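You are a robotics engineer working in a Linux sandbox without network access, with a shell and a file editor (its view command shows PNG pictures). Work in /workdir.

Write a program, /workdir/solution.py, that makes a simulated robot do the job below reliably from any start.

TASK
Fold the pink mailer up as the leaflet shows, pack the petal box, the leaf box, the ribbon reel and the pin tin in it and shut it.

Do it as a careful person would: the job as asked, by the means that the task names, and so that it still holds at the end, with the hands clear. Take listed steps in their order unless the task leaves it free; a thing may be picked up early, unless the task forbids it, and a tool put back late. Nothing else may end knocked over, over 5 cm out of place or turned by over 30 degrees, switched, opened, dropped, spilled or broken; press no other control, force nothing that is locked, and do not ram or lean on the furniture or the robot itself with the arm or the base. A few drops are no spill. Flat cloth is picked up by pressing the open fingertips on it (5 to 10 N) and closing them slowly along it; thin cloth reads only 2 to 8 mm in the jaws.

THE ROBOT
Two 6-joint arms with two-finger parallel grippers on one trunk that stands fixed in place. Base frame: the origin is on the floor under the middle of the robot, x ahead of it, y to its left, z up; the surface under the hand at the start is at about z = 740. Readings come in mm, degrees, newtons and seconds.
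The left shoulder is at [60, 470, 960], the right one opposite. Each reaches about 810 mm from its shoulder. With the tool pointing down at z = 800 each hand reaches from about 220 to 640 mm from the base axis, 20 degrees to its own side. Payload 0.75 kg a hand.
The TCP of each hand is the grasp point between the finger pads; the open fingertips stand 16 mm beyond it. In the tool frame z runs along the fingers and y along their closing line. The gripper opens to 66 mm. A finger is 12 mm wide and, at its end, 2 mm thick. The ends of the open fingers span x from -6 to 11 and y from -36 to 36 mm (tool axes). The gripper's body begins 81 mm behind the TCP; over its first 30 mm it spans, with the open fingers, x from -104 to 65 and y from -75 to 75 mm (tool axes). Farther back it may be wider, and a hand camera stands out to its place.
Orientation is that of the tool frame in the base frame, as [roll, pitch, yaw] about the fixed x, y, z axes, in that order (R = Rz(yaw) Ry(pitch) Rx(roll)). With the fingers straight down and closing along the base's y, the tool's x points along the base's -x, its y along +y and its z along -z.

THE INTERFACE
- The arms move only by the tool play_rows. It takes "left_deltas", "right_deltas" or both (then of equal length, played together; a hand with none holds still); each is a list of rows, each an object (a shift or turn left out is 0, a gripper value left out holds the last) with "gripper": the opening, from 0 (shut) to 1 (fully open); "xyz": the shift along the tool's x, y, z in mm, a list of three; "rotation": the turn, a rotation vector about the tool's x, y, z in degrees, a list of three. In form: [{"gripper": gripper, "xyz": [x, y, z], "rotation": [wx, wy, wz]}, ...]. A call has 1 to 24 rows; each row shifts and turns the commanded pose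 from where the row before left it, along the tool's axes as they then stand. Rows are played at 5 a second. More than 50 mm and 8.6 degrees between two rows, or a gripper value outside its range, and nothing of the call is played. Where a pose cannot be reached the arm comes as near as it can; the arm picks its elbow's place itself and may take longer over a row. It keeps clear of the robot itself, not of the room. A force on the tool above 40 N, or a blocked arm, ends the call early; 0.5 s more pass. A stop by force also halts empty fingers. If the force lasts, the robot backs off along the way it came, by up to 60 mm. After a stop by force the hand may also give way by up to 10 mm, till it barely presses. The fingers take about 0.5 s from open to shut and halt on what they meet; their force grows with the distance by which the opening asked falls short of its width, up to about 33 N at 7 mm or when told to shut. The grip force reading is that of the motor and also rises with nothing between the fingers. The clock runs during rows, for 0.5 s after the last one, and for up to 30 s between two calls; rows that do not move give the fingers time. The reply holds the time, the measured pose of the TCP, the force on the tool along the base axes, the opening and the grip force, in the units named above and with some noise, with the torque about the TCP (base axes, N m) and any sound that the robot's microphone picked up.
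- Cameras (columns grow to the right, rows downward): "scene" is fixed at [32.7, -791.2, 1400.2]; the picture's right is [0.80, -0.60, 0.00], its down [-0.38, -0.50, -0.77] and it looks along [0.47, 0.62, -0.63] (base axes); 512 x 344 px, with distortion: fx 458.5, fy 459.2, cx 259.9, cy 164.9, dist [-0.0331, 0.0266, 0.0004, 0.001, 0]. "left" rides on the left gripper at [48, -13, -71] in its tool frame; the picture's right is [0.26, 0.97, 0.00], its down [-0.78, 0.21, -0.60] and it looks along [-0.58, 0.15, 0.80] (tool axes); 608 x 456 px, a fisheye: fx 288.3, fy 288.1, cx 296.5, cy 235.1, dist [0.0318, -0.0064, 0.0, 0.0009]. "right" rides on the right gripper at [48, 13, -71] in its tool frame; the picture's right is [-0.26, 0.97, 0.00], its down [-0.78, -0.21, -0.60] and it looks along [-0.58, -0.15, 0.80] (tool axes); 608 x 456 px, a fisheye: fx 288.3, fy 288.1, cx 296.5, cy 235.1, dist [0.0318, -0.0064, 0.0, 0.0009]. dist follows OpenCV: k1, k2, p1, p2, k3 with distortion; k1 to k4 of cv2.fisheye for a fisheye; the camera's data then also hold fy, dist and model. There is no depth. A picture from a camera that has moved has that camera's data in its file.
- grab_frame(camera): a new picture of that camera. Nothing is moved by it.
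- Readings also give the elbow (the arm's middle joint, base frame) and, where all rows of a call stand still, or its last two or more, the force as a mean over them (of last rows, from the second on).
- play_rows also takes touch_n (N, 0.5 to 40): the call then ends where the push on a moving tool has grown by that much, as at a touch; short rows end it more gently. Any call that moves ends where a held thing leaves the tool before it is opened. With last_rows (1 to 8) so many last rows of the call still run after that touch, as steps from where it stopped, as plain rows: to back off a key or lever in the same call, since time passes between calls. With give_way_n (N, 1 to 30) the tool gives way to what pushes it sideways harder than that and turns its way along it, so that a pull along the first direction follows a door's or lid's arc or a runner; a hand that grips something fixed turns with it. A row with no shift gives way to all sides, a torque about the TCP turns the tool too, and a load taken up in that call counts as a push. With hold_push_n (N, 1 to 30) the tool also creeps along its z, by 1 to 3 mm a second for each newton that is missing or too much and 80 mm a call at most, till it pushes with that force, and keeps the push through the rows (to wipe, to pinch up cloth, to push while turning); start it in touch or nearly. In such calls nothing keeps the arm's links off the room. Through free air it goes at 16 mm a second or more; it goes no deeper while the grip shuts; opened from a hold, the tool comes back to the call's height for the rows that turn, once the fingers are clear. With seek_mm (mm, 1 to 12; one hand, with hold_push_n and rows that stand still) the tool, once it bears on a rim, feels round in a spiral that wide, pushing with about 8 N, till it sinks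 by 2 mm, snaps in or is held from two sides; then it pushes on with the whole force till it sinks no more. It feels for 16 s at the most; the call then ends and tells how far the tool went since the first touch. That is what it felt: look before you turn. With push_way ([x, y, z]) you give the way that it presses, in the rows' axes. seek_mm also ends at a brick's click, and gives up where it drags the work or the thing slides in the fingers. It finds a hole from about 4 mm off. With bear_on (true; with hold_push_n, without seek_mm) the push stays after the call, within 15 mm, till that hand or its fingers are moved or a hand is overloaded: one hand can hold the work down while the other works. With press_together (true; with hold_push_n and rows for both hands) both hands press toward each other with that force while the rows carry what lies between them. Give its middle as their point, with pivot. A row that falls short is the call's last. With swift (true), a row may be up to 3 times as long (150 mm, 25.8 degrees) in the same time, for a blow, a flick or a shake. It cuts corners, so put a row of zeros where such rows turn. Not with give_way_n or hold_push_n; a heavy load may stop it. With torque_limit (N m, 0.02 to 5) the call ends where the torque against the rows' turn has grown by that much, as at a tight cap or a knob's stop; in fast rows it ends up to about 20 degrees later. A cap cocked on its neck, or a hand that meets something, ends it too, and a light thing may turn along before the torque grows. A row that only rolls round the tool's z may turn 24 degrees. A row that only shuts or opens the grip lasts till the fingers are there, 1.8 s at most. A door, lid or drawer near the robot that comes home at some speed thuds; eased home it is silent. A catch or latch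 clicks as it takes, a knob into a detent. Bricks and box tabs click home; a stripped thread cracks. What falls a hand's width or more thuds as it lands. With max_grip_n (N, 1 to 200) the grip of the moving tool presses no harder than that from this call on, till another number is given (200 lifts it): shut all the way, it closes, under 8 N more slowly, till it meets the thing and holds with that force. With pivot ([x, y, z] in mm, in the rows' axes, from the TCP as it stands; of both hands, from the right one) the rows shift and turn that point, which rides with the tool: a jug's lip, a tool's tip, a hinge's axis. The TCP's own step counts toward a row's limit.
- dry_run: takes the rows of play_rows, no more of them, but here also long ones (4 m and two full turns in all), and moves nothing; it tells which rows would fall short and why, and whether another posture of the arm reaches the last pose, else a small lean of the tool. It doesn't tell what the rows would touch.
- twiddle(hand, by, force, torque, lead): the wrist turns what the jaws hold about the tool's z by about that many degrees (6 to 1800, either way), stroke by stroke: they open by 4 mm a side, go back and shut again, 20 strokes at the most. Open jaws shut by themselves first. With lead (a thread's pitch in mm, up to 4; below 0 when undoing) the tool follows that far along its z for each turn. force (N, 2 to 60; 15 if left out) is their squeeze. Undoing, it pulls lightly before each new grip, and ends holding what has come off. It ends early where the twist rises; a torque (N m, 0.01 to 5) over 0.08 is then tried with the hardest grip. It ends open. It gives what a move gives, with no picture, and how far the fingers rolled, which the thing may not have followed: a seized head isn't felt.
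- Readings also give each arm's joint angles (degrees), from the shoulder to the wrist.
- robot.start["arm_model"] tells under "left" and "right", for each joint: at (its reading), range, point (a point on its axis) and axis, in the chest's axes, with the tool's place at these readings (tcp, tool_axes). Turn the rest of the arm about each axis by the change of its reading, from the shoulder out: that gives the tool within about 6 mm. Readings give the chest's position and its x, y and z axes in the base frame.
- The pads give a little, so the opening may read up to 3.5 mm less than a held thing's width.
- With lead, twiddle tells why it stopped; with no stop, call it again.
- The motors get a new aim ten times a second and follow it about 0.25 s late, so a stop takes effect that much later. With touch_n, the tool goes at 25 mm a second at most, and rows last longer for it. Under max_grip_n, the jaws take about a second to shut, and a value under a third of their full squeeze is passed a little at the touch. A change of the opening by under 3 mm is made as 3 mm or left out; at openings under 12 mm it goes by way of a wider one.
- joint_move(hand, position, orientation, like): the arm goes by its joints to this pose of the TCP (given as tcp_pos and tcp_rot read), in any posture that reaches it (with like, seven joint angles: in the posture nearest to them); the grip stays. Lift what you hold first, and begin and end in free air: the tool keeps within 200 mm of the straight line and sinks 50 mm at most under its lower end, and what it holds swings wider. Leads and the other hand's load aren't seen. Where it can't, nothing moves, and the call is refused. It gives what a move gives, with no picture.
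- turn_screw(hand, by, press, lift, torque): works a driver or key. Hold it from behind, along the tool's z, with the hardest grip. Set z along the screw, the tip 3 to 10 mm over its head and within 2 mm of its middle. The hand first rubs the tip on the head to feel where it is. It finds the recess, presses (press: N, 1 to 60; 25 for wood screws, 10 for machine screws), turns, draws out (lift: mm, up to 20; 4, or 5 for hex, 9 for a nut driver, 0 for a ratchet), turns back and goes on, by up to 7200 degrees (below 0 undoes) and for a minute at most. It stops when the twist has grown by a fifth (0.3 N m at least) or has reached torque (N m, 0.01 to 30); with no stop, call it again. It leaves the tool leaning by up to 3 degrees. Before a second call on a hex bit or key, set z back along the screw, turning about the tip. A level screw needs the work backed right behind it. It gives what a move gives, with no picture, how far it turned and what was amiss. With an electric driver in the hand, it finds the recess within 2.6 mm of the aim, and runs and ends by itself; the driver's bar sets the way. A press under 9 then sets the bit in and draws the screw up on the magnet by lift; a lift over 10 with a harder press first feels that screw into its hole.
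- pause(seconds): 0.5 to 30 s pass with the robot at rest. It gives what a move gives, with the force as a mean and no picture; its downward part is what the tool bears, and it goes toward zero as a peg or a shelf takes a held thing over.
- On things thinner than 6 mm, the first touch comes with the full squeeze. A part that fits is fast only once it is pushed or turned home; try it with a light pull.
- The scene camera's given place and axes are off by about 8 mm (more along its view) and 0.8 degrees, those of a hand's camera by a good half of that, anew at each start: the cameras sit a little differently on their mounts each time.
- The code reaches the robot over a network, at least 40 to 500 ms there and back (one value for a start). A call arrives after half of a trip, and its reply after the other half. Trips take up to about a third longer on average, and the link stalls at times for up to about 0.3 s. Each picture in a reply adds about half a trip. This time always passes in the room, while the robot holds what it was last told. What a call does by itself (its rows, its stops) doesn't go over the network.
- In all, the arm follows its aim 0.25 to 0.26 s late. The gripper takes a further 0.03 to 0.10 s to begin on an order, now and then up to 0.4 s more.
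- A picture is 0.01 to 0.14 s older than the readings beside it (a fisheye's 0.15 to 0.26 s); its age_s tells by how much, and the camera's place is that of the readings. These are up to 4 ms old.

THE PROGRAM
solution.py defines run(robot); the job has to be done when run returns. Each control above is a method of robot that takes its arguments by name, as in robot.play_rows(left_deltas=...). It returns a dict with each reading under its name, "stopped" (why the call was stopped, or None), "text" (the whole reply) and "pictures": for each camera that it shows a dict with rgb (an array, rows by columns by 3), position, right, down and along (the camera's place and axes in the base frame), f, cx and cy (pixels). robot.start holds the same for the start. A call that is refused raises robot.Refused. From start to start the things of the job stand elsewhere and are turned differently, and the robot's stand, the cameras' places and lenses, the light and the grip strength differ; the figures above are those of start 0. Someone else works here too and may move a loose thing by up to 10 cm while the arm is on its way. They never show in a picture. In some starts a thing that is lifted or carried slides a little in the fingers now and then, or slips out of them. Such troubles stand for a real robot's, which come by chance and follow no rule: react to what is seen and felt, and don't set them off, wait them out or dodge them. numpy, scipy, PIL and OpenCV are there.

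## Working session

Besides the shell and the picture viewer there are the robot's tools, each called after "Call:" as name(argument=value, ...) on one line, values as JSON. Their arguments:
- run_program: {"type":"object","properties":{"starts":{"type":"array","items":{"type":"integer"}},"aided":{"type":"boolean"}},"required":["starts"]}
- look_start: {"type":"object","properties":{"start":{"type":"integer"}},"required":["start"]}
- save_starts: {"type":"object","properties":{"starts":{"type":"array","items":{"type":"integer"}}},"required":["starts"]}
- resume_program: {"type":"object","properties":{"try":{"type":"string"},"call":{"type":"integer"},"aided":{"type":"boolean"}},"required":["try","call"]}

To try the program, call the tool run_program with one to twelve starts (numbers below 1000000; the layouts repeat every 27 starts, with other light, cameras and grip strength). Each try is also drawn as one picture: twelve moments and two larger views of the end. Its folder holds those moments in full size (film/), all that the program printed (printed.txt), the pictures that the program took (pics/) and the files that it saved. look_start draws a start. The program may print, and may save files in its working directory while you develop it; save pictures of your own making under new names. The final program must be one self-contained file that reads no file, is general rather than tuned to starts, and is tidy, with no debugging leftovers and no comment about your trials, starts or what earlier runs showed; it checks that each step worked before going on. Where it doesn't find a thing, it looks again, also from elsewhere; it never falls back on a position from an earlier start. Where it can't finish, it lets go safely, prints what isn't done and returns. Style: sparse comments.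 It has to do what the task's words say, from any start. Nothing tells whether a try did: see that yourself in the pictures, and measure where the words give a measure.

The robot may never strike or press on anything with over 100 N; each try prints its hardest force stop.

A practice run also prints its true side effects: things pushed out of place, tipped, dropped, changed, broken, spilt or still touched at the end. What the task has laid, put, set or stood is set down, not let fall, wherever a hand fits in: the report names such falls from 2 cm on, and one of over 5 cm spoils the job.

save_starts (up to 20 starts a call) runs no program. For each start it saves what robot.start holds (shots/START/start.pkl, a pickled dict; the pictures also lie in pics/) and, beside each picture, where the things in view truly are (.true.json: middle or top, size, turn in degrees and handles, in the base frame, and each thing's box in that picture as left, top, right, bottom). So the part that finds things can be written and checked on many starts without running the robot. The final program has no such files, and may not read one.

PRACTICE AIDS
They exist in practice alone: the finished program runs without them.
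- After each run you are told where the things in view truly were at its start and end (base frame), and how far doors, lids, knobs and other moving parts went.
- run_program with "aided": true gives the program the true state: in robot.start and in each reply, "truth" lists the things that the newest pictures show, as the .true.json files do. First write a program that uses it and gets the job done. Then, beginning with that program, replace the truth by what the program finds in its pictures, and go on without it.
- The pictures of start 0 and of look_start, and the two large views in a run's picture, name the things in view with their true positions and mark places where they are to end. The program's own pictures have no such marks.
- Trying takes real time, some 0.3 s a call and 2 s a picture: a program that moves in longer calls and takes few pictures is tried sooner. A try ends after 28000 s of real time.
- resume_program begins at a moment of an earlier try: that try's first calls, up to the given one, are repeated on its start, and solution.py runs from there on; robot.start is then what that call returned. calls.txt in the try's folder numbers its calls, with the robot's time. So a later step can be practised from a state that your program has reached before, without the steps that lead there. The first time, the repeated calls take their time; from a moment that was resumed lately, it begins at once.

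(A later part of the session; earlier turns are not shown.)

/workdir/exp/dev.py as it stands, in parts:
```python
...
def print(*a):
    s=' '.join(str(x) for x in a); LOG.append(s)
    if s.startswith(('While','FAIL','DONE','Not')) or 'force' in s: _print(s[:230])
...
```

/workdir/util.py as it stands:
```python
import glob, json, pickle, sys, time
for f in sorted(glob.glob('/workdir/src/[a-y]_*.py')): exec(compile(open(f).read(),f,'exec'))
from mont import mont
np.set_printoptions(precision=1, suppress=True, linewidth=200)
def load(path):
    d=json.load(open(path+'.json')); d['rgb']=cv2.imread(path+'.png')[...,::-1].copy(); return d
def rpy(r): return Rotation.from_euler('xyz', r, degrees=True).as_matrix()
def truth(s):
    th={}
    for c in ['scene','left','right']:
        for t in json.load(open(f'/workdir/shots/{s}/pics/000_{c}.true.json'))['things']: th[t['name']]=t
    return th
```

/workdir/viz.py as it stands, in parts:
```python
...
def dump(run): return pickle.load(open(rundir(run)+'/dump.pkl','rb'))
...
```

```bash
cd /workdir; ls; ls runs | tail -30; cat runs/066_start40/log.txt | tail -80
```

```text
build.py
ed.py
exp
fake.py
lg.py
mont.py
old
pics
plan.py
runs
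shots
show.py
shs.py
solution.py
src
start0
t1.py
t10.py
t11.py
t12.py
t13.py
t14.py
t15.py
t2.py
t3.py
t4.py
t5.py
t6.py
t7.py
t8.py
t9.py
tr.py
util.py
v
viz.py
060_start19
060_start20
060_start26
060_start6
060_start8
061_start19
062_start27
062_start29
062_start31
062_start32
062_start34
062_start35
062_start36
062_start37
062_start38
062_start39
062_start46
062_start53
066_start225
066_start250
066_start28
066_start30
066_start33
066_start34
066_start40
066_start41
066_start43
066_start45
066_start48
066_start49
   [45] survey petal box True [596.  363.   -4.5]
   [45] survey leaf box True [ 329.7 -270.   155.6]
   [45] survey ribbon reel True [593.7 283.7   0. ]
   [45] survey pin tin True [ 563.  -157.7    0. ]
M 373,75 -111 edge 250.0 ends [855. 795. 805. 855. 785. 735. 715. 705. 695. 855. 855.] offsets [ 0.4 -0.2 -0.2  0.9 -1.6  0.6] [-0.5  0.1  0.3 -0.7  0.6  1.8]
[45] 87s put the leaf box aside
   [49] hover leaf box True [ 331.5 -270.   154.5]
   [54] hover leaf box True [ 330.7 -270.7  155.6]
[67] 133s put the pin tin aside
   [70] hover pin tin True [ 565.5 -157.     0. ]
   [76] hover pin tin True [ 565.5 -157.     0. ]
[92] 176s turn the blank
   [113] 227s drag l [0.84] M 388,45 -160
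[113] 227s lift the flap
   [131] 269s pry r [0.75] M 394,56 -162 T=12
[131] 269s raise the front wall
   [150] 319s pry l [0.83] M 399,51 -162 F=11 T=12
[150] 319s raise the front wall
   [173] 382s raise_front l [0.81] M 402,52 -162 F=89 T=12 Lfe=-25 Rfe=-8~
[173] 382s raise the back wall
   [204] 467s raise_back r [0.74] M 401,54 -162 F=91 B=83 L=-50 T=7 Lfe=-26 Lbe=-25~ Rfe=-8~ Rbe=-25~
[204] 467s fold in the right back ear
   [221] 502s steady r [0.69] M 360,1 -91 F=89 B=82 L=-51 T=8 Lfe=-26~ Lbe=-21 Rfe=-26 Rbe=-19
   [231] 534s fold_ear r [0.71] M 359,1 -92 F=89 B=73 L=-52 T=7 Lfe=-26~ Lbe=-21 Rfe=-26 Rbe=102
[231] 534s fold in the right front ear
   [240] 567s fold_ear r [0.64] M 358,1 -93 F=89 B=73 L=-52 T=7 Lfe=-26~ Lbe=-20 Rfe=102 Rbe=102
[240] 567s bring the back wall upright
   [252] 589s trim_back r [0.69] M 357,1 -93 F=89 B=85 L=-52 T=7 Lfe=-26~ Lbe=-20 Rfe=102 Rbe=90
[252] 589s lock the right wall
     [266] {'heard': 'click, click'}
   [272] 636s seat r [0.68] M 361,3 -91 F=90 B=87 L=-52 T=7 Lfe=-26~ Lbe=-19 Rfe=90 Rbe=90 Ro=89 Rt=81 Ri=98
[278] 650s fold in the left back ear
   [290] 678s steady l [0.66, 0.69] M 362,2 -91 F=90 B=88 L=-52 T=6 Lfe=-20 Lbe=-19 Rfe=90 Rbe=90 Ro=90 Rt=81 Ri=98
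   [301] 715s fold_ear l [0.64] M 362,1 -91 F=90 B=88 L=-52 T=6 Lfe=-20 Lbe=102 Rfe=90 Rbe=90 Ro=90 Rt=81 Ri=98
[301] 715s fold in the left front ear
   [311] 748s fold_ear l [0.65] M 361,1 -91 F=89 B=88 L=-52 T=6 Lfe=102 Lbe=102 Rfe=90 Rbe=90 Ro=90 Rt=81 Ri=98
[311] 748s lock the left wall
     [322] {'stopped': 'stopped in row 6 (left hand): the held thing left the tool; the commanded pose is now the measured one', 'stopped in row 6 (left hand)': 'the held thing left the tool; the commanded pose 
     [333] {'heard': 'click, click'}
   [339] 810s seat l [0.51] M 363,-1 -90 F=89 B=88 L=-52 T=6 Lfe=90 Lbe=90 Lo=73 Lt=81 Li=98 Rfe=90 Rbe=90 Ro=90 Rt=81 Ri=98
   [349] 831s build_sides l [0.68] M 363,-2 -90 F=90 B=88 L=-52 T=6 Lfe=90 Lbe=90 Lo=90 Lt=81 Li=98 Rfe=90 Rbe=90 Ro=90 Rt=81 Ri=98
[349] 831s pack the petal box
   [352] hover petal box True [595.2 363.  176.2]
   [355] hover petal box True [595.3 363.  176.2]
   [382] 899s put_in l [0.71] M 362,-2 -90 F=90 B=88 L=-52 T=6 Lfe=90 Lbe=90 Lo=90 Lt=81 Li=98 Rfe=90 Rbe=90 Ro=90 Rt=81 Ri=98
   [385] seen_inside petal box True [363.   28.5   0. ]
[385] 908s pack the leaf box
   [390] hover leaf box True [ 329.  -331.5  155.6]
   [392] hover leaf box True [ 329.3 -331.5  155.6]
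   [417] 980s put_in r [0.56] M 362,-1 -90 F=90 B=89 L=-52 T=6 Lfe=90 Lbe=90 Lo=90 Lt=81 Li=98 Rfe=90 Rbe=90 Ro=90 Rt=81 Ri=98
   [420] seen_inside leaf box True [364.5 -37.8   0. ]
[420] 989s pack the ribbon reel
   [424] hover ribbon reel True [590.8 282.3   0. ]
   [426] hover ribbon reel True [590.8 282.3   0. ]
   [446] 1052s put_in l [0.65] M 362,-3 -90 F=90 B=89 L=-52 T=6 Lfe=90 Lbe=90 Lo=90 Lt=81 Li=98 Rfe=90 Rbe=90 Ro=90 Rt=81 Ri=98
   [449] seen_inside ribbon reel True [364.5  31.5   0. ]
[449] 1061s pack the pin tin
   [453] hover pin tin True [ 571.5 -283.     0. ]
   [455] hover pin tin True [ 570.8 -283.     0. ]
   [479] 1130s put_in r [0.6] M 362,-2 -91 F=90 B=89 L=-52 T=6 Lfe=90 Lbe=90 Lo=90 Lt=81 Li=98 Rfe=90 Rbe=90 Ro=90 Rt=81 Ri=98
   [482] seen_inside pin tin True [364.5 -36.3   0. ]
[482] 1139s fold the right wing
   [493] 1170s take_over_lid r [0.65] M 361,2 -92 F=90 B=90 L=8 T=6~ Lfe=90 Lbe=90 Lo=90 Lt=81 Li=98 Rfe=90 Rbe=90 Ro=90 Rt=81 Ri=98
   [504] 1200s pinch_wing r [0.72] M 355,5 -95 F=90 B=91 L=8 T=5 Lfe=90 Lbe=90 Lo=90 Lt=81 Li=98 Rfe=90 Rbe=90 Ro=90 Rt=81 Ri=98 Rw=31
[504] 1200s fold the right wing
   [518] 1236s pinch_wing r [0.62] M 357,6 -94 F=90 B=90 L=8 T=5 Lfe=90 Lbe=90 Lo=90 Lt=81 Li=98 Rfe=90 Rbe=90 Ro=90 Rt=81 Ri=98 Rw=21
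[518] 1236s fold the right wing
   [531] 1268s pinch_wing r [0.64] M 358,6 -94 F=90 B=90 L=9 T=5 Lfe=90 Lbe=90 Lo=90 Lt=81 Li=98 Rfe=90 Rbe=90 Ro=90 Rt=81 Ri=98 Rw=21
[531] 1268s fold the right wing
   [544] 1303s pinch_wing r [0.73] M 358,6 -93 F=90 B=91 L=8 T=5 Lfe=90 Lbe=90 Lo=90 Lt=81 Li=98 Rfe=90 Rbe=90 Ro=90 Rt=81 Ri=98 Rw=23
[544] 1303s fold the right wing
   [558] 1341s pinch_wing r [0.73] M 357,6 -93 F=90 B=91 L=7 T=5 Lfe=90 Lbe=90 Lo=90 Lt=81 Li=98 Rfe=90 Rbe=90 Ro=90 Rt=81 Ri=98 Rw=22
FAIL Failed('could not fold the right wing') run:2488 shut_lid:2347 work_through:1347
[563] 1351s real 2048s cpu 16 
```

```bash
cd /workdir; cat src/m_lid.py src/z_run.py
```

```text
# ---------------------------------------------------------------- the lid

LID_HINGE, FLAP_HINGE = HALF_W + WALL_H, HALF_W + WALL_H + LID_L


def astride(mailer, arm, a, b):
    """The pose with one fingertip at a and the other at b, the wrist leaning to the arm's side."""
    y, side = unit(a - b), -arm.side * mailer.R[:, 0]
    up = np.cross(side, y)
    z = -(up * np.sign(up[2]) * cos(25) + side * sin(25))
    x = np.cross(y, z)
    return (a + b) / 2, frame(z, x=x * np.sign(x @ side))


def swing_lid(bench, arm, angle, push=None):
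    crease, (p, R), start = Crease(bench.mailer, 'lid', 0), arm.target(), bench.mailer.state['lid']
    turns = [rot(crease.axis * t) for t in np.linspace(0, angle - start, 7)[1:]]
    bench.body.play({arm: arm.line([(crease.origin + turn @ (p - crease.origin), turn @ R) for turn in turns], 30, push=push)}, rest=2)
    bench.expect({'lid': (angle, 4), 'back': (None, 1.5), 'flap': (None, 3)})


def take_lid(bench, arm):
    """Pinches the lid from the side, over its flat wing, and stands it upright."""
    body, s = bench.body, -arm.side
    R, p = bench.mailer.frames()['lid']
    p, R = R @ vec(52 * s, LID_HINGE + 38, 0) + p, frame(-R @ vec(s * cos(25), sin(25), 0), x=-R[:, 1])
    bench.park(bench.other(arm))
    bench.approach(arm, (p, R), -R[:, 2] * 90, -R[:, 2] * 80, 50)
    body.move(arm, p, speed=50)
    body.stay(arm, 4, grip=0)
    if arm.width < 0.8:
        raise Failed('the lid was missed')
    swing_lid(bench, arm, 8, -6 * EZ)
    bench.holder = arm


def open_fork(bench, arm):
    """Lets go of the lid and its folded wing, leaving the finger behind the lid where it is."""
    p, R = arm.target()
    inward = bench.mailer.frames()['lid'][0][:, 2]
    bench.body.stay(arm, 2, push=NO_PUSH)
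    bench.body.play({arm: arm.follow([((p + inward * 26, R), OPEN, NO_PUSH)], 30)})
    bench.let_go(arm, OPEN, back=55)
    bench.expect({arm.hand + ' wing': (102, 12)})


def pinch_wing(bench, arm):
    """Folds a wing flat on the lid with one finger while the other stays behind the lid, and keeps hold of both."""
    body, mailer, name = bench.body, bench.mailer, arm.hand + ' wing'
    crease, start = Crease(mailer, name, LID_HINGE + 62), mailer.state[name] - 30
    upward = mailer.frames()['lid'][0][:, 1]
    R = frame(-crease.out * cos(22) - upward * sin(22), x=upward)

    def station(t):
        p = crease.at(t, np.interp(t, (30, 80), (35, 32)), 2.5)
        width = max(0, (p - crease.origin) @ crease.up + 4)
        force = np.interp(t, (-20, 10, 90, 130, 165), (1, 2.5, 3.5, 3, 0)) * bench.vigour()
        return (p - crease.up * width / 2, R), width, crease.ray(t + 90) * force

    pose, width, _ = station(start)
    bench.approach(arm, pose, -R[:, 2] * 45, -R[:, 2] * 20, width, 2)
    body.play({arm: arm.follow([station(t) for t in np.linspace(start, 165, 17)], 40)}, rest=2)
    body.stay(arm, 4, grip=0)
    bench.expect({name: (172, 0.5)})
    if not 3.8 < arm.width < 10:
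        if arm.width < 0.8:
            bench.let_go(arm, 0)
        else:
            open_fork(bench, arm)
        bench.expect({name: (50, 40)})
        bench.look(arm, name, 'lid', focus=(0, 40))
        return False
    body.stay(arm, 3, push=-6 * EZ)
    return True


def take_over_lid(bench, arm):
    """Has this hand hold the lid by its folded wing, and the other hand let go."""
    other, state = bench.other(arm), bench.mailer.state
    if not bench.holder and state[other.hand + ' wing'] < 35:
        take_lid(bench, other)
        bench.look(arm, 'lid', focus=(0, 40))
    if bench.holder is not arm and pinch_wing(bench, arm):
        if bench.holder:
            bench.let_go(other, 40, back=90)
        bench.holder = arm
        bench.expect({'lid': (None, 3), other.hand + ' wing': (None, 3)})
        bench.look(other, 'lid', focus=(0, 40))


def fold_far_wing(bench, arm):
    take_over_lid(bench, bench.other(arm))
    if bench.holder is bench.other(arm) and pinch_wing(bench, arm):
        bench.body.pause(3)
        open_fork(bench, arm)
        swing_lid(bench, bench.holder, 25)
        bench.look(arm, 'lid', arm.hand + ' wing', focus=(0, 20))


def fold_flap(bench, arm):
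    take_over_lid(bench, bench.other(arm))
    if bench.holder is not bench.other(arm):
        return
    if bench.mailer.state['lid'] < 18:
        swing_lid(bench, bench.holder, 25)
        bench.look(arm, 'lid', focus=(0, 20))
    body, crease, start = bench.body, Crease(bench.mailer, 'flap', 0), bench.mailer.state['flap'] - 30
    R = astride(bench.mailer, arm, crease.at(107, 34, 1.4), crease.at(180, 34, -1.4))[1]
    inward = R[:, 1] * np.sign(R[:, 1] @ crease.up)

    def station(t, force):
        width = np.interp(t, (60, 107), (56, 50))
        p = crease.at(t, np.interp(t, (30, 90), (39, 34)), 1.4) - inward * width / 2
        return (p, R), width, crease.ray(t + 90) * force * bench.vigour()

    bench.approach(arm, station(start, 0)[0], -R[:, 2] * 45, -R[:, 2] * 20, 56)
    body.play({arm: arm.follow([station(t, np.interp(t, (-20, 10, 90), (1, 3.5, 5))) for t in np.linspace(start, 118, 9)], 40)}, rest=2)
    body.play({arm: arm.follow([station(t, 0) for t in (90, 70, 50, 35)], 40)})
    body.move(arm, arm.target()[0] - R[:, 2] * 45)
    bench.expect({'flap': (61, 25), 'lid': (None, 4)})
    bench.look(arm, 'flap', focus=(0, 20))


def backstop(mailer, arm, gap=0):
    """The shut fingertips behind the back wall, the hand low at the side, clear of the lid."""
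    s = -arm.side
    R = frame(-mailer.R @ vec(s * sin(52) * cos(24), sin(24), cos(52) * cos(24)), y=mailer.R[:, 1])
    return mailer.at(27 * s, HALF_W + 4.5 + gap, 36), R if R[2, 0] < 0 else R * (-1, -1, 1)


def straddle(mailer, arm, lid, flap):
    """The pose and opening with one fingertip on the flap and the other on the lid, when these stand at such angles."""
    crease = Crease(mailer, 'lid', 12 * arm.side)
    R, p = mailer.frames(lid=lid, flap=flap)['flap']
    front = R @ vec(12 * arm.side, FLAP_HINGE + 34, -1.6) + p
    way, normal = crease.ray(np.clip(lid + flap / 2 - 90, 0, 26) - 90), crease.ray(lid - 90)
    width = np.clip((crease.at(lid, 0, 1.6) - front) @ normal / (way @ normal), 44 if lid < 35 else 20, OPEN)
    return astride(mailer, arm, front, front + way * width), float(width)


def closing_path(mailer):
    lid, flap = mailer.state['lid'], mailer.state['flap']
    path = ((20, 72), (32, 90), (42, 108), (50, 116), (57, 118), (63, 118), (67, 116), (70, 112))
    return [(lid, flap)] + [(max(a, min(lid, 55)), b) for a, b in path if b > flap]


def closing_ease(mailer, arm, other):
    return min(ease(other, [backstop(mailer, other, gap) for gap in (15, 0)], 0),
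               ease(arm, [straddle(mailer, arm, *angles)[0] for angles in closing_path(mailer)]) + 8)


def check_lid(bench, arm):
    """A shut lid lies below the tops of the walls, so it is shut unless it shows above them."""
    cameras = bench.look(arm, 'lid', views=LOW_VIEWS + VIEWS)
    if bench.mailer.state['lid'] > 74:
        scan(bench.mailer, 'lid', 91.5, 6, np.arange(75.5, 92, 2), lambda frames: sum(overlap(frames, camera) for camera in cameras))


def tuck(bench):
    """Steers the flap behind the front wall with two fingertips while the other hand backs the mailer."""
    body, mailer = bench.body, bench.mailer
    if bench.holder:
        other = bench.holder
        bench.park(bench.other(other))
        open_fork(bench, other)
        bench.expect({'lid': (8, 8), 'flap': (None, 4)}, 12, 6)
        bench.look(other, 'lid', focus=(0, 20))
    arm = max(bench.arms, key=lambda arm: closing_ease(mailer, arm, bench.other(arm)))
    other = bench.other(arm)
    bench.park(arm)
    p, R = backstop(mailer, other)
    bench.approach(other, (p, R), mailer.R[:, 1] * 14 - R[:, 2] * 30, mailer.R[:, 1] * 12, 0)
    body.move(other, p, speed=25)
    bench.expect({'lid': (None, 3), 'flap': (None, 3)})
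    bench.look(arm, 'lid', 'flap', focus=(0, 10))
    body.move(other, *backstop(mailer, other), speed=25)
    path, crease = closing_path(mailer), Crease(mailer, 'lid', 12 * arm.side)
    pose, width = straddle(mailer, arm, *path[0])
    bench.approach(arm, pose, EZ * 40, EZ * 12, width)
    for angles in path:
        body.play({arm: arm.follow([(*straddle(mailer, arm, *angles), arm.push)], 30)}, rest=1)
        body.insist(arm, other)
    p, R = arm.target()
    radius = norm(crease.plane(p + R[:, 1] * np.sign(R[:, 1] @ mailer.R[:, 1]) * arm.grip / 2))
    for lid, tilt in ((75, 22), (80, 15), (86, 5), (92, 0)):
        rear = crease.at(lid, radius, 1.8)
        pose = astride(mailer, arm, rear + crease.ray(tilt + 90) * 60, rear)
        body.play({arm: arm.follow([(pose, 60, -4 * EZ)], 25), other: other.stay(2, push=NO_PUSH)}, rest=1)
    body.stay(arm, 4, push=-12 * EZ)
    body.pause(10)
    bench.let_go(arm, 60, EZ * 110)
    bench.expect({'lid': (85, 20), 'flap': (88, 12), 'back': (91, 1)}, 10, 5)
    bench.let_go(other, 0, mailer.R[:, 1] * 10 - other.target()[1][:, 2] * 40)
    bench.park(other)
    check_lid(bench, arm)


def press_lid(bench, arm):
    R, p = bench.mailer.frames()['lid']
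    p, R = R @ vec(0, FLAP_HINGE - 15, -1.4) + p, bench.mailer.R @ leaning((-15 * arm.side, 0), (arm.side, 0))
    bench.park(bench.other(arm))
    bench.press(arm, p, R, 4)
    bench.body.move(arm, vec(*p[:2], TABLE + WALL_H - 1), speed=20, push=-12 * EZ)
    bench.body.pause(10)
    bench.let_go(arm, 0, EZ * 50)
    bench.expect({'lid': (88, 8)})
    check_lid(bench, arm)


def shut_lid(bench):
    state, left, right = bench.mailer.state, bench.left, bench.right
    wings = 'lid', 'left wing', 'right wing'
    bench.work_through(
        ('slide the mailer back', lambda: at_station(bench) or state['lid'] > -20, partial(slide_back, bench)),
        ('fold the right wing', lambda: state['right wing'] > 92 or state['lid'] > 70, partial(take_over_lid, bench, right), *wings),
        ('fold the left wing', lambda: state['left wing'] > 92 or state['lid'] > 70, partial(fold_far_wing, bench, left), *wings),
        ('fold the flap', lambda: state['flap'] > 45, partial(fold_flap, bench, left), 'lid', 'flap'),
        ('tuck in the flap', lambda: state['lid'] > 74, partial(tuck, bench), 'lid', 'flap'),
        ('press the lid shut', lambda: state['lid'] > 87.5, partial(press_lid, bench, left), 'lid'))


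# ---------------------------------------------------------------- the job

STAGES = survey, clear_table, raise_walls, build_sides, pack, shut_lid


def withdraw(bench):
    if bench.table:
        bench.back_off()
        for arm in bench.arms:
            bench.park(arm)


def run(robot):
    bench = Bench(robot)
    for stages in (STAGES, [withdraw]):
        try:
            for stage in stages:
                stage(bench)
        except (Failed, robot.Refused) as failure:
            print(f'Not done: {failure}.')
```

```bash
cd /workdir; cat src/g_moves.py; ls runs/066_start40 runs/066_start40/film; ls runs/066_start40/pics | tail -30
```

```text
# ---------------------------------------------------------------- moving about and looking

DOWN = frame(-EZ, x=-EX)
NO_PUSH = np.zeros(3)

# For the left hand: the fingertips' place from the mailer, the wrist's lean and the side of the camera.
VIEWS = (((-25, 130, 135), (0, 25), (-1, 0)), ((0, 140, 110), (0, 38), (0, 1)), ((-90, 120, 130), (-15, 25), (-1, 1)),
         ((-60, 60, 160), (0, 15), (-1, 0)), ((-10, 200, 150), (0, 35), (0, 1)), ((-70, 170, 190), (-10, 25), (-1, 1)),
         ((-60, 100, 230), (0, 15), (-1, 0)))
LOW_VIEWS = (((-20, 150, 70), (0, 55), (-1, 0)), ((-50, 140, 80), (-15, 45), (-1, 0)), ((0, 150, 90), (0, 40), (0, 1)))


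class Bench:
    """What is known of the mailer, the things and the table, and the hands' ways among them."""

    def __init__(self, robot):
        self.body = Body(robot)
        self.arms = self.left, self.right = self.body.left, self.body.right
        self.mailer = self.table = self.holder = None
        self.retry = 0
        self.doubt = dict.fromkeys(POSE + tuple(CREASES), 0.0)
        self.things = [Thing('petal box', 'red', 70, 48, 18), Thing('leaf box', 'yellow', 66, 36, 17),
                       Thing('ribbon reel', 'blue', 50, 50, 18), Thing('pin tin', 'white', 43, 43, 17)]

    def other(self, arm):
        return self.right if arm is self.left else self.left

    def obstacles(self, arm):
        other = self.other(arm)
        return mailer_points(self.mailer), hand_points(other.pose(), other.width)

    def room(self, arm, q, width, obstacles):
        """The hand's room beyond the margin it needs from the mailer, the other hand, the table, the trunk and the leaflet."""
        pose = arm.pose_at(q)
        points = hand_points(pose, width)
        return vec(min(gaps(pose, width, obstacles[0])) - 10, min(gaps(pose, width, obstacles[1])) - 20,
                   points[:, 2].min() - TABLE - 30, plate_gap(arm, q, width) - 5, self.table.room_behind(points) - 15)

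    def home(self, arm):
        return arm.joints_for(vec(310, 370 * arm.side, 950), DOWN)

    def route(self, arm, goal, width):
        """Postures to swing through on the way to the goal."""
        obstacles, start, width = self.obstacles(arm), arm.aim, max(width, arm.width)
        need = np.minimum(0, np.minimum(*(self.room(arm, q, width, obstacles) for q in (start, goal)))) - 1

        def clear(a, b):
            shares = np.linspace(0, 1, 3 + int(np.abs(b - a).max() / 3))[1:-1]
            return all((self.room(arm, a + (b - a) * t, width, obstacles) >= need).all() for t in shares)

        def exits(q):
            p, R = arm.pose_at(q)
            found = [arm.joints_for(p + shift, R, q) for shift in (
                EZ * 50, -R[:, 2] * 70 + EZ * 20, vec(0, 90 * arm.side, 70), vec(-20, 170 * arm.side, 90), EZ * 150)]
            return [[]] + [[f] for f in found if f is not None and clear(q, f)]

        if clear(start, goal):
            return [goal]
        outs, ins = exits(start), exits(goal)
        for via in ([], [self.home(arm)]):
            for a, b in sorted(((a, b) for a in range(len(outs)) for b in range(len(ins))), key=sum):
                middle = ([start] + outs[a])[-1:] + via + (ins[b] + [goal])[:1]
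                if all(clear(u, v) for u, v in zip(middle, middle[1:])):
                    return outs[a] + via + ins[b] + [goal]
        raise Failed(f'the {arm.hand} hand finds no clear way')

    def swing(self, arm, goal, grip=None):
        grip = arm.grip if grip is None else grip
        if arm.adrift:
            self.body.jump(arm, arm.q - arm.sag(arm.q))
        for q in self.route(arm, goal, grip):
            self.body.play({arm: arm.swing(q, 200, grip)}, rest=int(q is goal), free=True)

    def travel(self, arm, p, R, grip=None):
        q = arm.joints_for(p, R)
        if q is None:
            raise Failed(f'the {arm.hand} arm cannot reach {np.round(p)}')
        self.swing(arm, q, grip)

    def park(self, arm):
        self.swing(arm, self.home(arm))

    def approach(self, arm, pose, far, near, grip, within=1.5):
        """Brings the fingertips by way of a far to a near offset from the pose, and lets them come to rest there."""
        self.travel(arm, pose[0] + far, pose[1], grip)
        self.body.move(arm, pose[0] + near, free=True)
        self.body.settle(arm, within=within)
        if not self.other(arm).push.any() and self.moved(arm):
            raise Failed('the mailer has been moved')

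    def moved(self, arm):
        """Whether the hand sees the mailer out of its place. After two new starts at a step the full looks decide alone."""
        return self.retry < 2 and mismatch(self.mailer.frames(), self.body.picture(arm.hand)) > 0.06

    def vigour(self):
        """A crease that did not give is pushed harder the next time."""
        return 1 + 0.25 * min(self.retry, 2)

    def press(self, arm, p, R, force):
        """Sets the shut fingertips on a point and leans on it."""
        self.approach(arm, (p, R), EZ * 45, EZ * 8, 0, 2)
        self.body.move(arm, p - EZ, speed=25, push=-3 * EZ)
        self.body.stay(arm, 3, push=-force * EZ)

    def let_go(self, arm, grip, shift=None, back=60):
        """Ends the push, opens the fingers and draws them away, if not told otherwise along themselves."""
        arm.lever = 0.0
        if self.holder is arm:
            self.holder = None
        self.body.stay(arm, 2, push=NO_PUSH)
        if grip != arm.grip:
            self.body.stay(arm, 3, grip=grip, max_grip_n=200)
        p, R = arm.target()
        self.body.move(arm, p + (-R[:, 2] * back if shift is None else shift), speed=80)

    def back_off(self):
        """Frees both hands from whatever they were at."""
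        for arm in self.arms:
            p, R = arm.target()
            if p[2] < TABLE + 200 and self.room(arm, arm.aim, arm.width, self.obstacles(arm))[:3].min() < 15:
                for shift in (-R[:, 2] * 70, EZ * 70, -R[:, 2] * 30):
                    if arm.joints_for(p + shift, R, arm.aim) is not None:
                        self.let_go(arm, min(OPEN, arm.width + 20), shift)
                        break
        self.holder = None

    def expect(self, angles=None, shift=5, turn=2.5):
        """Notes how far the mailer may have moved, and for each crease named its likely angle and a spread."""
        for name, spread in zip(POSE, (shift, shift, turn)):
            self.doubt[name] = max(self.doubt[name], spread)
        for name, (angle, spread) in (angles or {}).items():
            self.doubt[name] = spread
            if angle is not None:
                self.mailer.state[name] = angle

    def views(self, arm, focus, views):
        flip, obstacles = vec(1, arm.side, 1), self.obstacles(arm)
        for offset, lean, camera in views:
            q = arm.joints_for(focus + vec(*offset) * flip, leaning(lean * flip[:2], camera * flip[:2]))
            if q is not None and self.room(arm, q, OPEN, obstacles).min() > 0:
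                yield q

    def study(self, cameras, prior, spreads):
        self.mailer.state.update(prior)
        for camera in cameras:
            camera.arm.place_camera(camera, camera.q)
        return (*track(self.mailer, cameras, spreads), dict(self.mailer.state))

    def look(self, arm, *wanted, focus=(0, 0), views=VIEWS):
        """Takes pictures from one place after another until the mailer's place and the wanted angles are sure."""
        prior, cameras, best = dict(self.mailer.state), [], (0.0,)
        spreads = {name: spread and max(spread, 3 if name in ('x', 'y') else 1.5) for name, spread in self.doubt.items()}
        wide = {name: 35 if name in ('x', 'y') else 12 if name == 'yaw' else 2 * spread for name, spread in spreads.items()}
        for q in list(self.views(arm, self.mailer.at(*focus), views)):
            self.swing(arm, q, OPEN)
            cameras = cameras[-2:] + [self.body.picture(arm.hand)]
            best = self.study(cameras, prior, spreads)
            if best[0] < 0.45:
                best = max(best, self.study(cameras, prior, wide), key=lambda result: result[0])
            self.mailer.state.update(best[2] if best[0] > 0.33 else prior)
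            if best[0] > 0.45 and all(best[1][name] < 2.5 for name in POSE + wanted if name in best[1]):
                break
        if best[0] <= 0.33:
            raise Failed('the mailer is not to be seen where it should be')
        self.doubt.update(best[1])
        return cameras

    def attempt(self, what, action, creases):
        try:
            action()
        except Failed as failure:
            print(f'While trying to {what}: {failure}.')
            self.back_off()
            self.expect({name: (None, 30) for name in creases}, 20, 8)
            for arm in self.arms:
                self.park(arm)
            for arm in self.arms:
                self.look(arm)
                self.park(arm)

    def work_through(self, *steps, tries=5):
        """Takes the first step whose result is missing until none is. A step: name, test, action, the creases it moves."""
        taken = []
        while True:
            what, _, action, *creases = next((step for step in steps if not step[1]()), (None,) * 3)
            if what is None:
                return
            self.retry = taken.count(what)
            if self.retry == tries:
                raise Failed(f'could not {what}')
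            taken.append(what)
            self.attempt(what, action, creases)
runs/066_start40:
calls.txt
cks.pkl
dump.pkl
film
film.png
log.txt
pics
printed.txt
solution.py
trace.txt

runs/066_start40/film:
00_0s.png
01_42s.png
02_104s.png
03_146s.png
04_204s.png
05_287s.png
06_471s.png
07_655s.png
08_810s.png
09_955s.png
10_1179s.png
11_1351s.png
487_left.json
487_left.png
499_left.json
499_left.png
503_left.json
503_left.png
507_right.json
507_right.png
509_right.json
509_right.png
521_right.json
521_right.png
534_right.json
534_right.png
537_right.json
537_right.png
542_left.json
542_left.png
548_right.json
548_right.png
560_right.json
560_right.png
574_right.json
574_right.png
588_right.json
588_right.png
601_right.json
601_right.png
616_right.json
616_right.png
```

```bash
cd /workdir; cat tr.py; python3 tr.py 066_start40 482 520 | cut -c1-260
```

```text
import sys,glob,re
run,a,b=sys.argv[1],int(sys.argv[2]),int(sys.argv[3]); keys=sys.argv[4:]
for l in open(glob.glob(f'/workdir/runs/{run}*/trace.txt')[0]):
    n=int(l[1:l.index(']')])
    if a<=n<=b:
        h,t=l.rstrip().split('|'); t=t.split()
        t=[x for x in t if '=' not in x or not keys or x.split('=')[0] in keys]
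        h=re.sub(r'\[\s+','[',h); h=re.sub(r'(\d)\.\s',r'\1 ',h); h=re.sub(r'\.\]',']',h)
        print(re.sub(' +',' ',h+'| '+' '.join(t)))
[484] park>swing:1229 r p[369.8 -46.6 210.4] e[1.1 2.4 0.4] F[-3 4 1] w65.9 | 
[485] travel>swing:1229 l p[-134 113.6 98.6] e[-0.5 -2.6 -1.2] F[-2 -7 3] w49.9 | 
[486] take_lid>approach:1243 l p[-124.4 113.4 98.2] e[0.1 0.6 1 ] F[0 3 2] w49.9 | 
[488] take_over_lid>take_lid:2163 l p[-52.7 85.2 77.3] e[-0.7 -0.5 0.3] F[-3 -5 4] w49.9 | 
[489] take_over_lid>take_lid:2164 l p[-52.5 85.2 76.8] e[-0.5 -0.5 -0.2] F[-3 -4 3] w1.9 | 
[491] take_lid>swing_lid:2152 l p[-55 48.1 91 ] e[-3 -2.5 -0.9] F[2 4 6] w1.9 | 
[492] look>swing:1229 r p[131.6 17.9 133.3] e[1.3 1.7 -1.7] F[5 -4 1] w65.9 | 
[494] travel>swing:1229 r p[148.5 61.6 181.8] e[0.4 -1.1 -3.3] F[0 -0 2] w0.0 | 
[495] travel>swing:1229 r p[148.9 63.6 134.1] e[0.9 0.9 -1 ] F[-2 2 3] w0.0 | 
[496] pinch_wing>approach:1243 r p[124.8 64.3 125.6] e[-0 0.3 -0.2] F[3 -4 3] w0.0 | 
[497] take_over_lid>pinch_wing:2196 r p[55.3 54.1 115.9] e[8.2 11.8 0.9] F[7 -3 3] w14.2 | 
[498] take_over_lid>pinch_wing:2197 r p[51.3 48.3 115.1] e[4.3 6.1 -0 ] F[5 -2 2] w0.0 | 
[499] pinch_wing>let_go:1267 r p[51.2 48.5 115.1] e[4.1 6.2 0 ] F[6 -3 2] w0.0 | 
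[500] pinch_wing>let_go:1271 r p[103.7 38.7 135.8] e[1 -0.3 -1.5] F[-3 5 -5] w0.0 | 
[502] look>swing:1229 r p[140.6 45.6 159.5] e[0.7 0.4 -0.5] F[0 -1 -4] w65.9 | 
[503] look>swing:1229 r p[140.1 43.5 110.1] e[0.2 -1.7 0.1] F[-0 2 2] w65.9 | 
[506] travel>swing:1229 r p[154.7 45.1 182.1] e[0.6 0.4 -0.5] F[-3 4 -3] w1.9 | 
[507] travel>swing:1229 r p[154.7 45.4 130.8] e[0.6 0.7 -1.8] F[-1 1 3] w1.9 | 
[508] pinch_wing>approach:1243 r p[130.8 46.5 123.2] e[-0.1 0.4 -0.1] F[3 -3 3] w1.9 | 
[509] take_over_lid>pinch_wing:2196 r p[50.5 48.7 115 ] e[3.5 7.5 0.1] F[5 -1 3] w14.9 | 
[510] take_over_lid>pinch_wing:2197 r p[51.2 50.7 115.5] e[4.1 9.5 0.5] F[6 -0 4] w2.2 | 
[511] pinch_wing>open_fork:2175 r p[51.1 50.9 115.5] e[4.1 9.7 0.5] F[5 1 4] w2.2 | 
[512] pinch_wing>open_fork:2176 r p[48.1 18 109.7] e[1.1 2.5 -1.3] F[-5 6 -4] w65.9 | 
[513] open_fork>let_go:1267 r p[48.1 17.8 109.8] e[1.1 2.3 -1.3] F[-4 5 -5] w65.9 | 
[514] open_fork>let_go:1271 r p[99.1 12.7 130.4] e[1 0.3 -0.9] F[-3 4 -3] w65.9 | 
[515] look>swing:1229 r p[100.1 14.1 181.1] e[2 1.7 -0.2] F[1 -1 -4] w65.9 | 
[516] look>swing:1229 r p[133 26.4 183.5] e[1.2 -0.8 -1.5] F[0 1 -4] w65.9 | 
[517] look>swing:1229 r p[130.7 27 135.3] e[-1 -0.2 0.3] F[-1 -0 2] w65.9 | 
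[519] travel>swing:1229 r p[152.8 48.8 181.7] e[-0.4 -0.7 -1.6] F[-3 4 -3] w0.0 | 
[520] travel>swing:1229 r p[153.4 49.9 132 ] e[0.1 0.4 -1.3] F[-2 1 3] w0.0 | 
```

```bash
cd /workdir; cat show.py; cat runs/066_start40/printed.txt | tail; grep -n "" runs/066_start40/calls.txt | sed -n 520,580p | cut -c1-200
```

```text
from viz import *
import sys
ims=[]
for a in sys.argv[1:]:
    run,n=a.split(':'); ds=[d for d in dump(run) if d['kind']=='look' and d['n']==int(n)]; d=ds[0]
    m,cs,fit,doubt=restudy(run,d); print(a,round(fit,2),round(d['result'][0],2),cs[-1].slip); ims+=[bgr(cs[-1]),draw(m,cs[-1])]
cv2.imwrite('/workdir/v/a.png',np.vstack([np.hstack(ims[i:i+2]) for i in range(0,len(ims),2)]))
    ~~~~~~~~~~^^^^^
  File "solution.py", line 1238, in park
    self.swing(arm, self.home(arm))
    ~~~~~~~~~~^^^^^^^^^^^^^^^^^^^^^
  File "solution.py", line 1228, in swing
    for q in self.route(arm, goal, grip):
             ~~~~~~~~~~^^^^^^^^^^^^^^^^^
  File "solution.py", line 1222, in route
    raise Failed(f'the {arm.hand} hand finds no clear way')
<run_path>.Failed: the left hand finds no clear way
520:520 1243.3 s play_rows
521:521 1245.1 s play_rows
522:522 1250.2 s play_rows
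523:523 1252.3 s play_rows
524:524 1253.8 s play_rows
525:525 1256.5 s play_rows
526:526 1258.0 s play_rows
527:527 1260.2 s play_rows
528:528 1262.1 s play_rows
529:529 1266.5 s play_rows
530:530 1268.5 s play_rows
531:531 1269.0 s grab_frame
532:532 1273.9 s play_rows
533:533 1275.8 s play_rows
534:534 1277.7 s play_rows
535:535 1282.8 s play_rows
536:536 1284.8 s play_rows
537:537 1286.2 s play_rows
538:538 1289.0 s play_rows
539:539 1290.4 s play_rows
540:540 1292.5 s play_rows
541:541 1298.4 s play_rows
542:542 1300.6 s play_rows
543:543 1302.8 s play_rows
544:544 1303.3 s grab_frame
545:545 1309.5 s play_rows
546:546 1311.7 s play_rows
547:547 1313.7 s play_rows
548:548 1315.5 s play_rows
549:549 1320.7 s play_rows
550:550 1322.7 s play_rows
551:551 1324.1 s play_rows
552:552 1327.0 s play_rows
553:553 1328.4 s play_rows
554:554 1330.7 s play_rows
555:555 1336.5 s play_rows
556:556 1338.7 s play_rows
557:557 1340.9 s play_rows
558:558 1341.4 s grab_frame
559:559 1343.1 s play_rows
560:560 1344.9 s play_rows
561:561 1347.3 s play_rows
562:562 1348.7 s play_rows
563:563 1351.1 s play_rows
```

View /workdir/runs/066_start40/film.png

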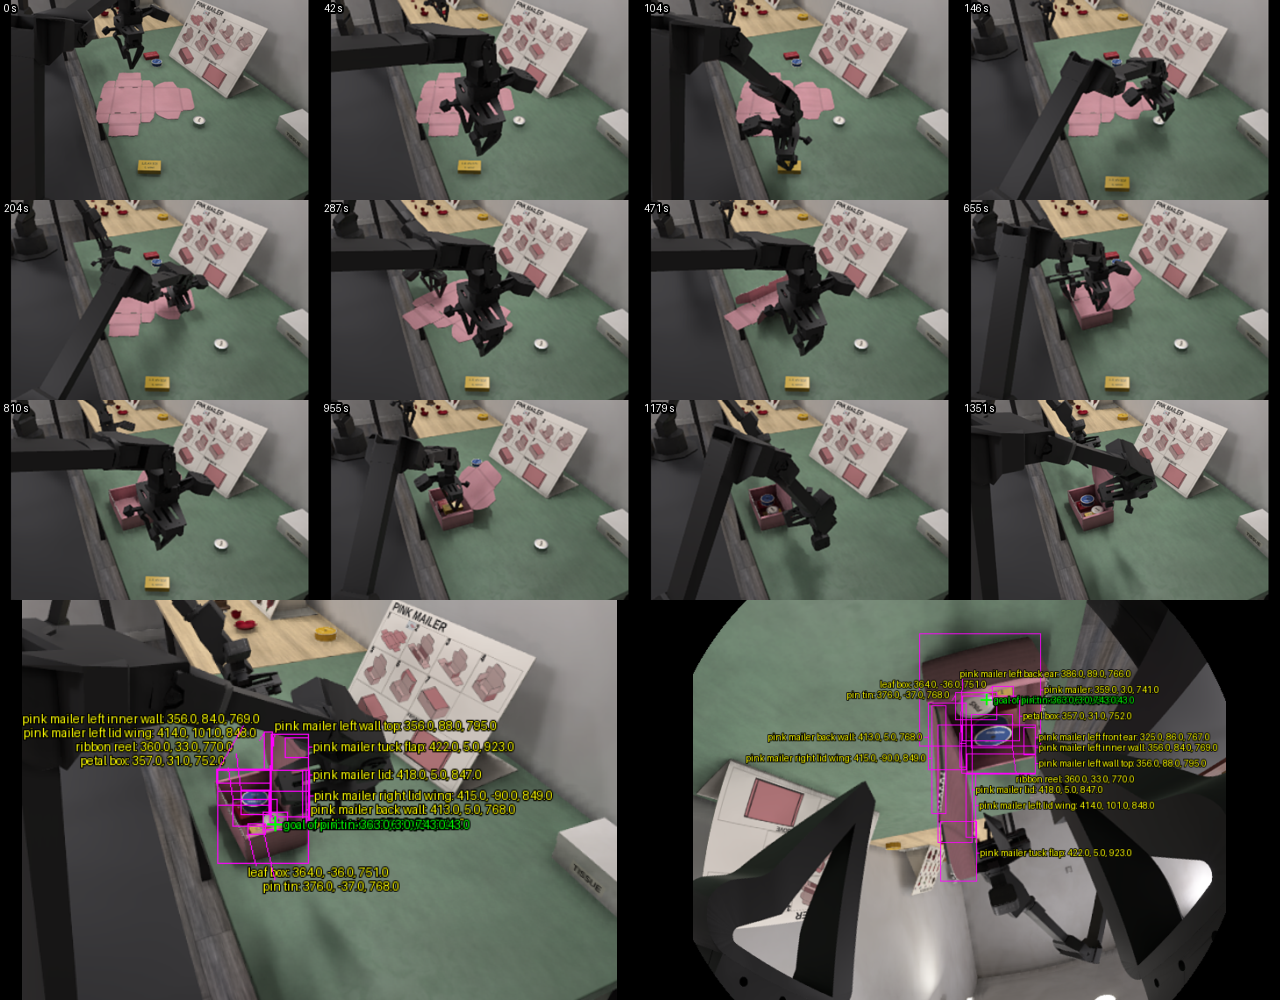

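```bash
cd /workdir; python3 - <<'E'
from viz import *
for d in dump('066_start40'):
    if d['n']>=480: print(d['kind'],d['n'], d.get('result',[None])[0] if d['kind']=='look' else '')
E
cat viz.py | head -80; cat mont.py
```

```text
sight 482 
check 487 
look 493 0.6515151515151515
look 504 0.7219251336898396
look 518 0.6187050359712231
look 531 0.6376811594202898
look 544 0.7263681592039801
look 558 0.73
from util import *
def rundir(run): return glob.glob(f'/workdir/runs/{run}*')[0]
def dump(run): return pickle.load(open(rundir(run)+'/dump.pkl','rb'))
def picfile(run,n):
    calls=[int(l.split()[0]) for l in open(rundir(run)+'/calls.txt') if 'grab_frame' in l]
    files=sorted(glob.glob(rundir(run)+'/pics/*.png'),key=lambda f:int(f.split('/')[-1].split('_')[0]))
    return files[calls.index(n)-len(calls)][:-4]
def cam_of(run,d):
    c=Camera(load(picfile(run,d['n']))); c.p,c.R,c.n,c.hand=d['p'].copy(),d['R'].copy(),d['n'],d['hand']
    c.slip,c.play=np.zeros(6),vec(1.2,1.2,1.2,0.35,0.35,0.35); return c
def mailer_of(state):
    m=Mailer(0,0,0); m.state.update(state); return m
def bgr(c): return np.ascontiguousarray(c.rgb[...,::-1]).copy()
def draw(m,c,reach=3):
    im=bgr(c); P,T,N,o=visible_edges(m.frames(),c); f,n,ok=find_edges(c,P,T,N,reach); uv=c.project(P); v=in_view(c,uv)
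    good=ok&(np.abs(((uv-f)*n).sum(1))<1.5)
    for p,g,s in zip(uv,good,v):
        if np.abs(p).max()<2000: cv2.circle(im,tuple(int(round(x*4)) for x in p),5,(0,255,0) if g else (0,0,255) if s else (255,128,0),-1,shift=2)
    return im
def classes(c):
    prepare(c); im=np.full(c.rgb.shape,128,np.uint8)
    for k,col in dict(green=(0,140,0),card=(200,150,255),red=(0,0,255),yellow=(0,255,255),blue=(255,0,0),dark=(0,0,0),white=(255,255,255)).items(): im[c.colours[k]]=col
    return im
import zlib, io
class _U(pickle.Unpickler):
    def find_class(s, mod, name): return globals()[name] if mod=='devmod' else super().find_class(mod,name)
def checkpoint(run,n=None):
    ck=pickle.load(open(rundir(run)+'/cks.pkl','rb')); return _U(io.BytesIO(zlib.decompress(ck[n or min(ck)]))).load()
LONG={'front':'front wall','back':'back wall','lid':'lid','flap':'tuck flap'}
for _s in HANDS:
    for _k,_v in {'front ear':'front ear','back ear':'back ear','outer':'outer wall','top':'wall top','inner':'inner wall','wing':'lid wing'}.items(): LONG[_s+' '+_k]=_s+' '+_v
def true_state(d):
    T=d['truth']; m=T['pink mailer']; s={k:T[v]['now'] if v in T else 0 for k,v in LONG.items()}; s.update(x=m['centre'][0],y=m['centre'][1],yaw=m['yaw']); return s
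def look_at(run,n): return [d for d in dump(run) if d['kind']=='look' and d['n']==n][0]
def restudy(run,d,prior=None,spreads=None):
    cams=[cam_of(run,c) for c in d['cams']]; m=mailer_of(prior or d['prior']); fit,doubt=track(m,cams,spreads or d['spreads']); return m,cams,fit,doubt
import sys, cv2, numpy as np
def mont(files, cols, scale, out, label=True):
    ims=[cv2.imread(f) if isinstance(f,str) else f for f in files]
    h=max(i.shape[0] for i in ims); w=max(i.shape[1] for i in ims)
    H,W=int(h*scale),int(w*scale)
    rows=(len(ims)+cols-1)//cols
    M=np.zeros((rows*H,cols*W,3),np.uint8)
    for k,i in enumerate(ims):
        r=cv2.resize(i,(int(i.shape[1]*scale),int(i.shape[0]*scale)),interpolation=cv2.INTER_CUBIC if scale>1 else cv2.INTER_AREA)
        if label and isinstance(files[k],str): cv2.putText(r,files[k][-28:],(3,12),0,0.4,(0,255,255),1)
        M[(k//cols)*H:(k//cols)*H+r.shape[0],(k%cols)*W:(k%cols)*W+r.shape[1]]=r
    cv2.imwrite(out,M)
if __name__=='__main__':
    mont(sys.argv[4:],int(sys.argv[2]),float(sys.argv[3]),sys.argv[1])
```

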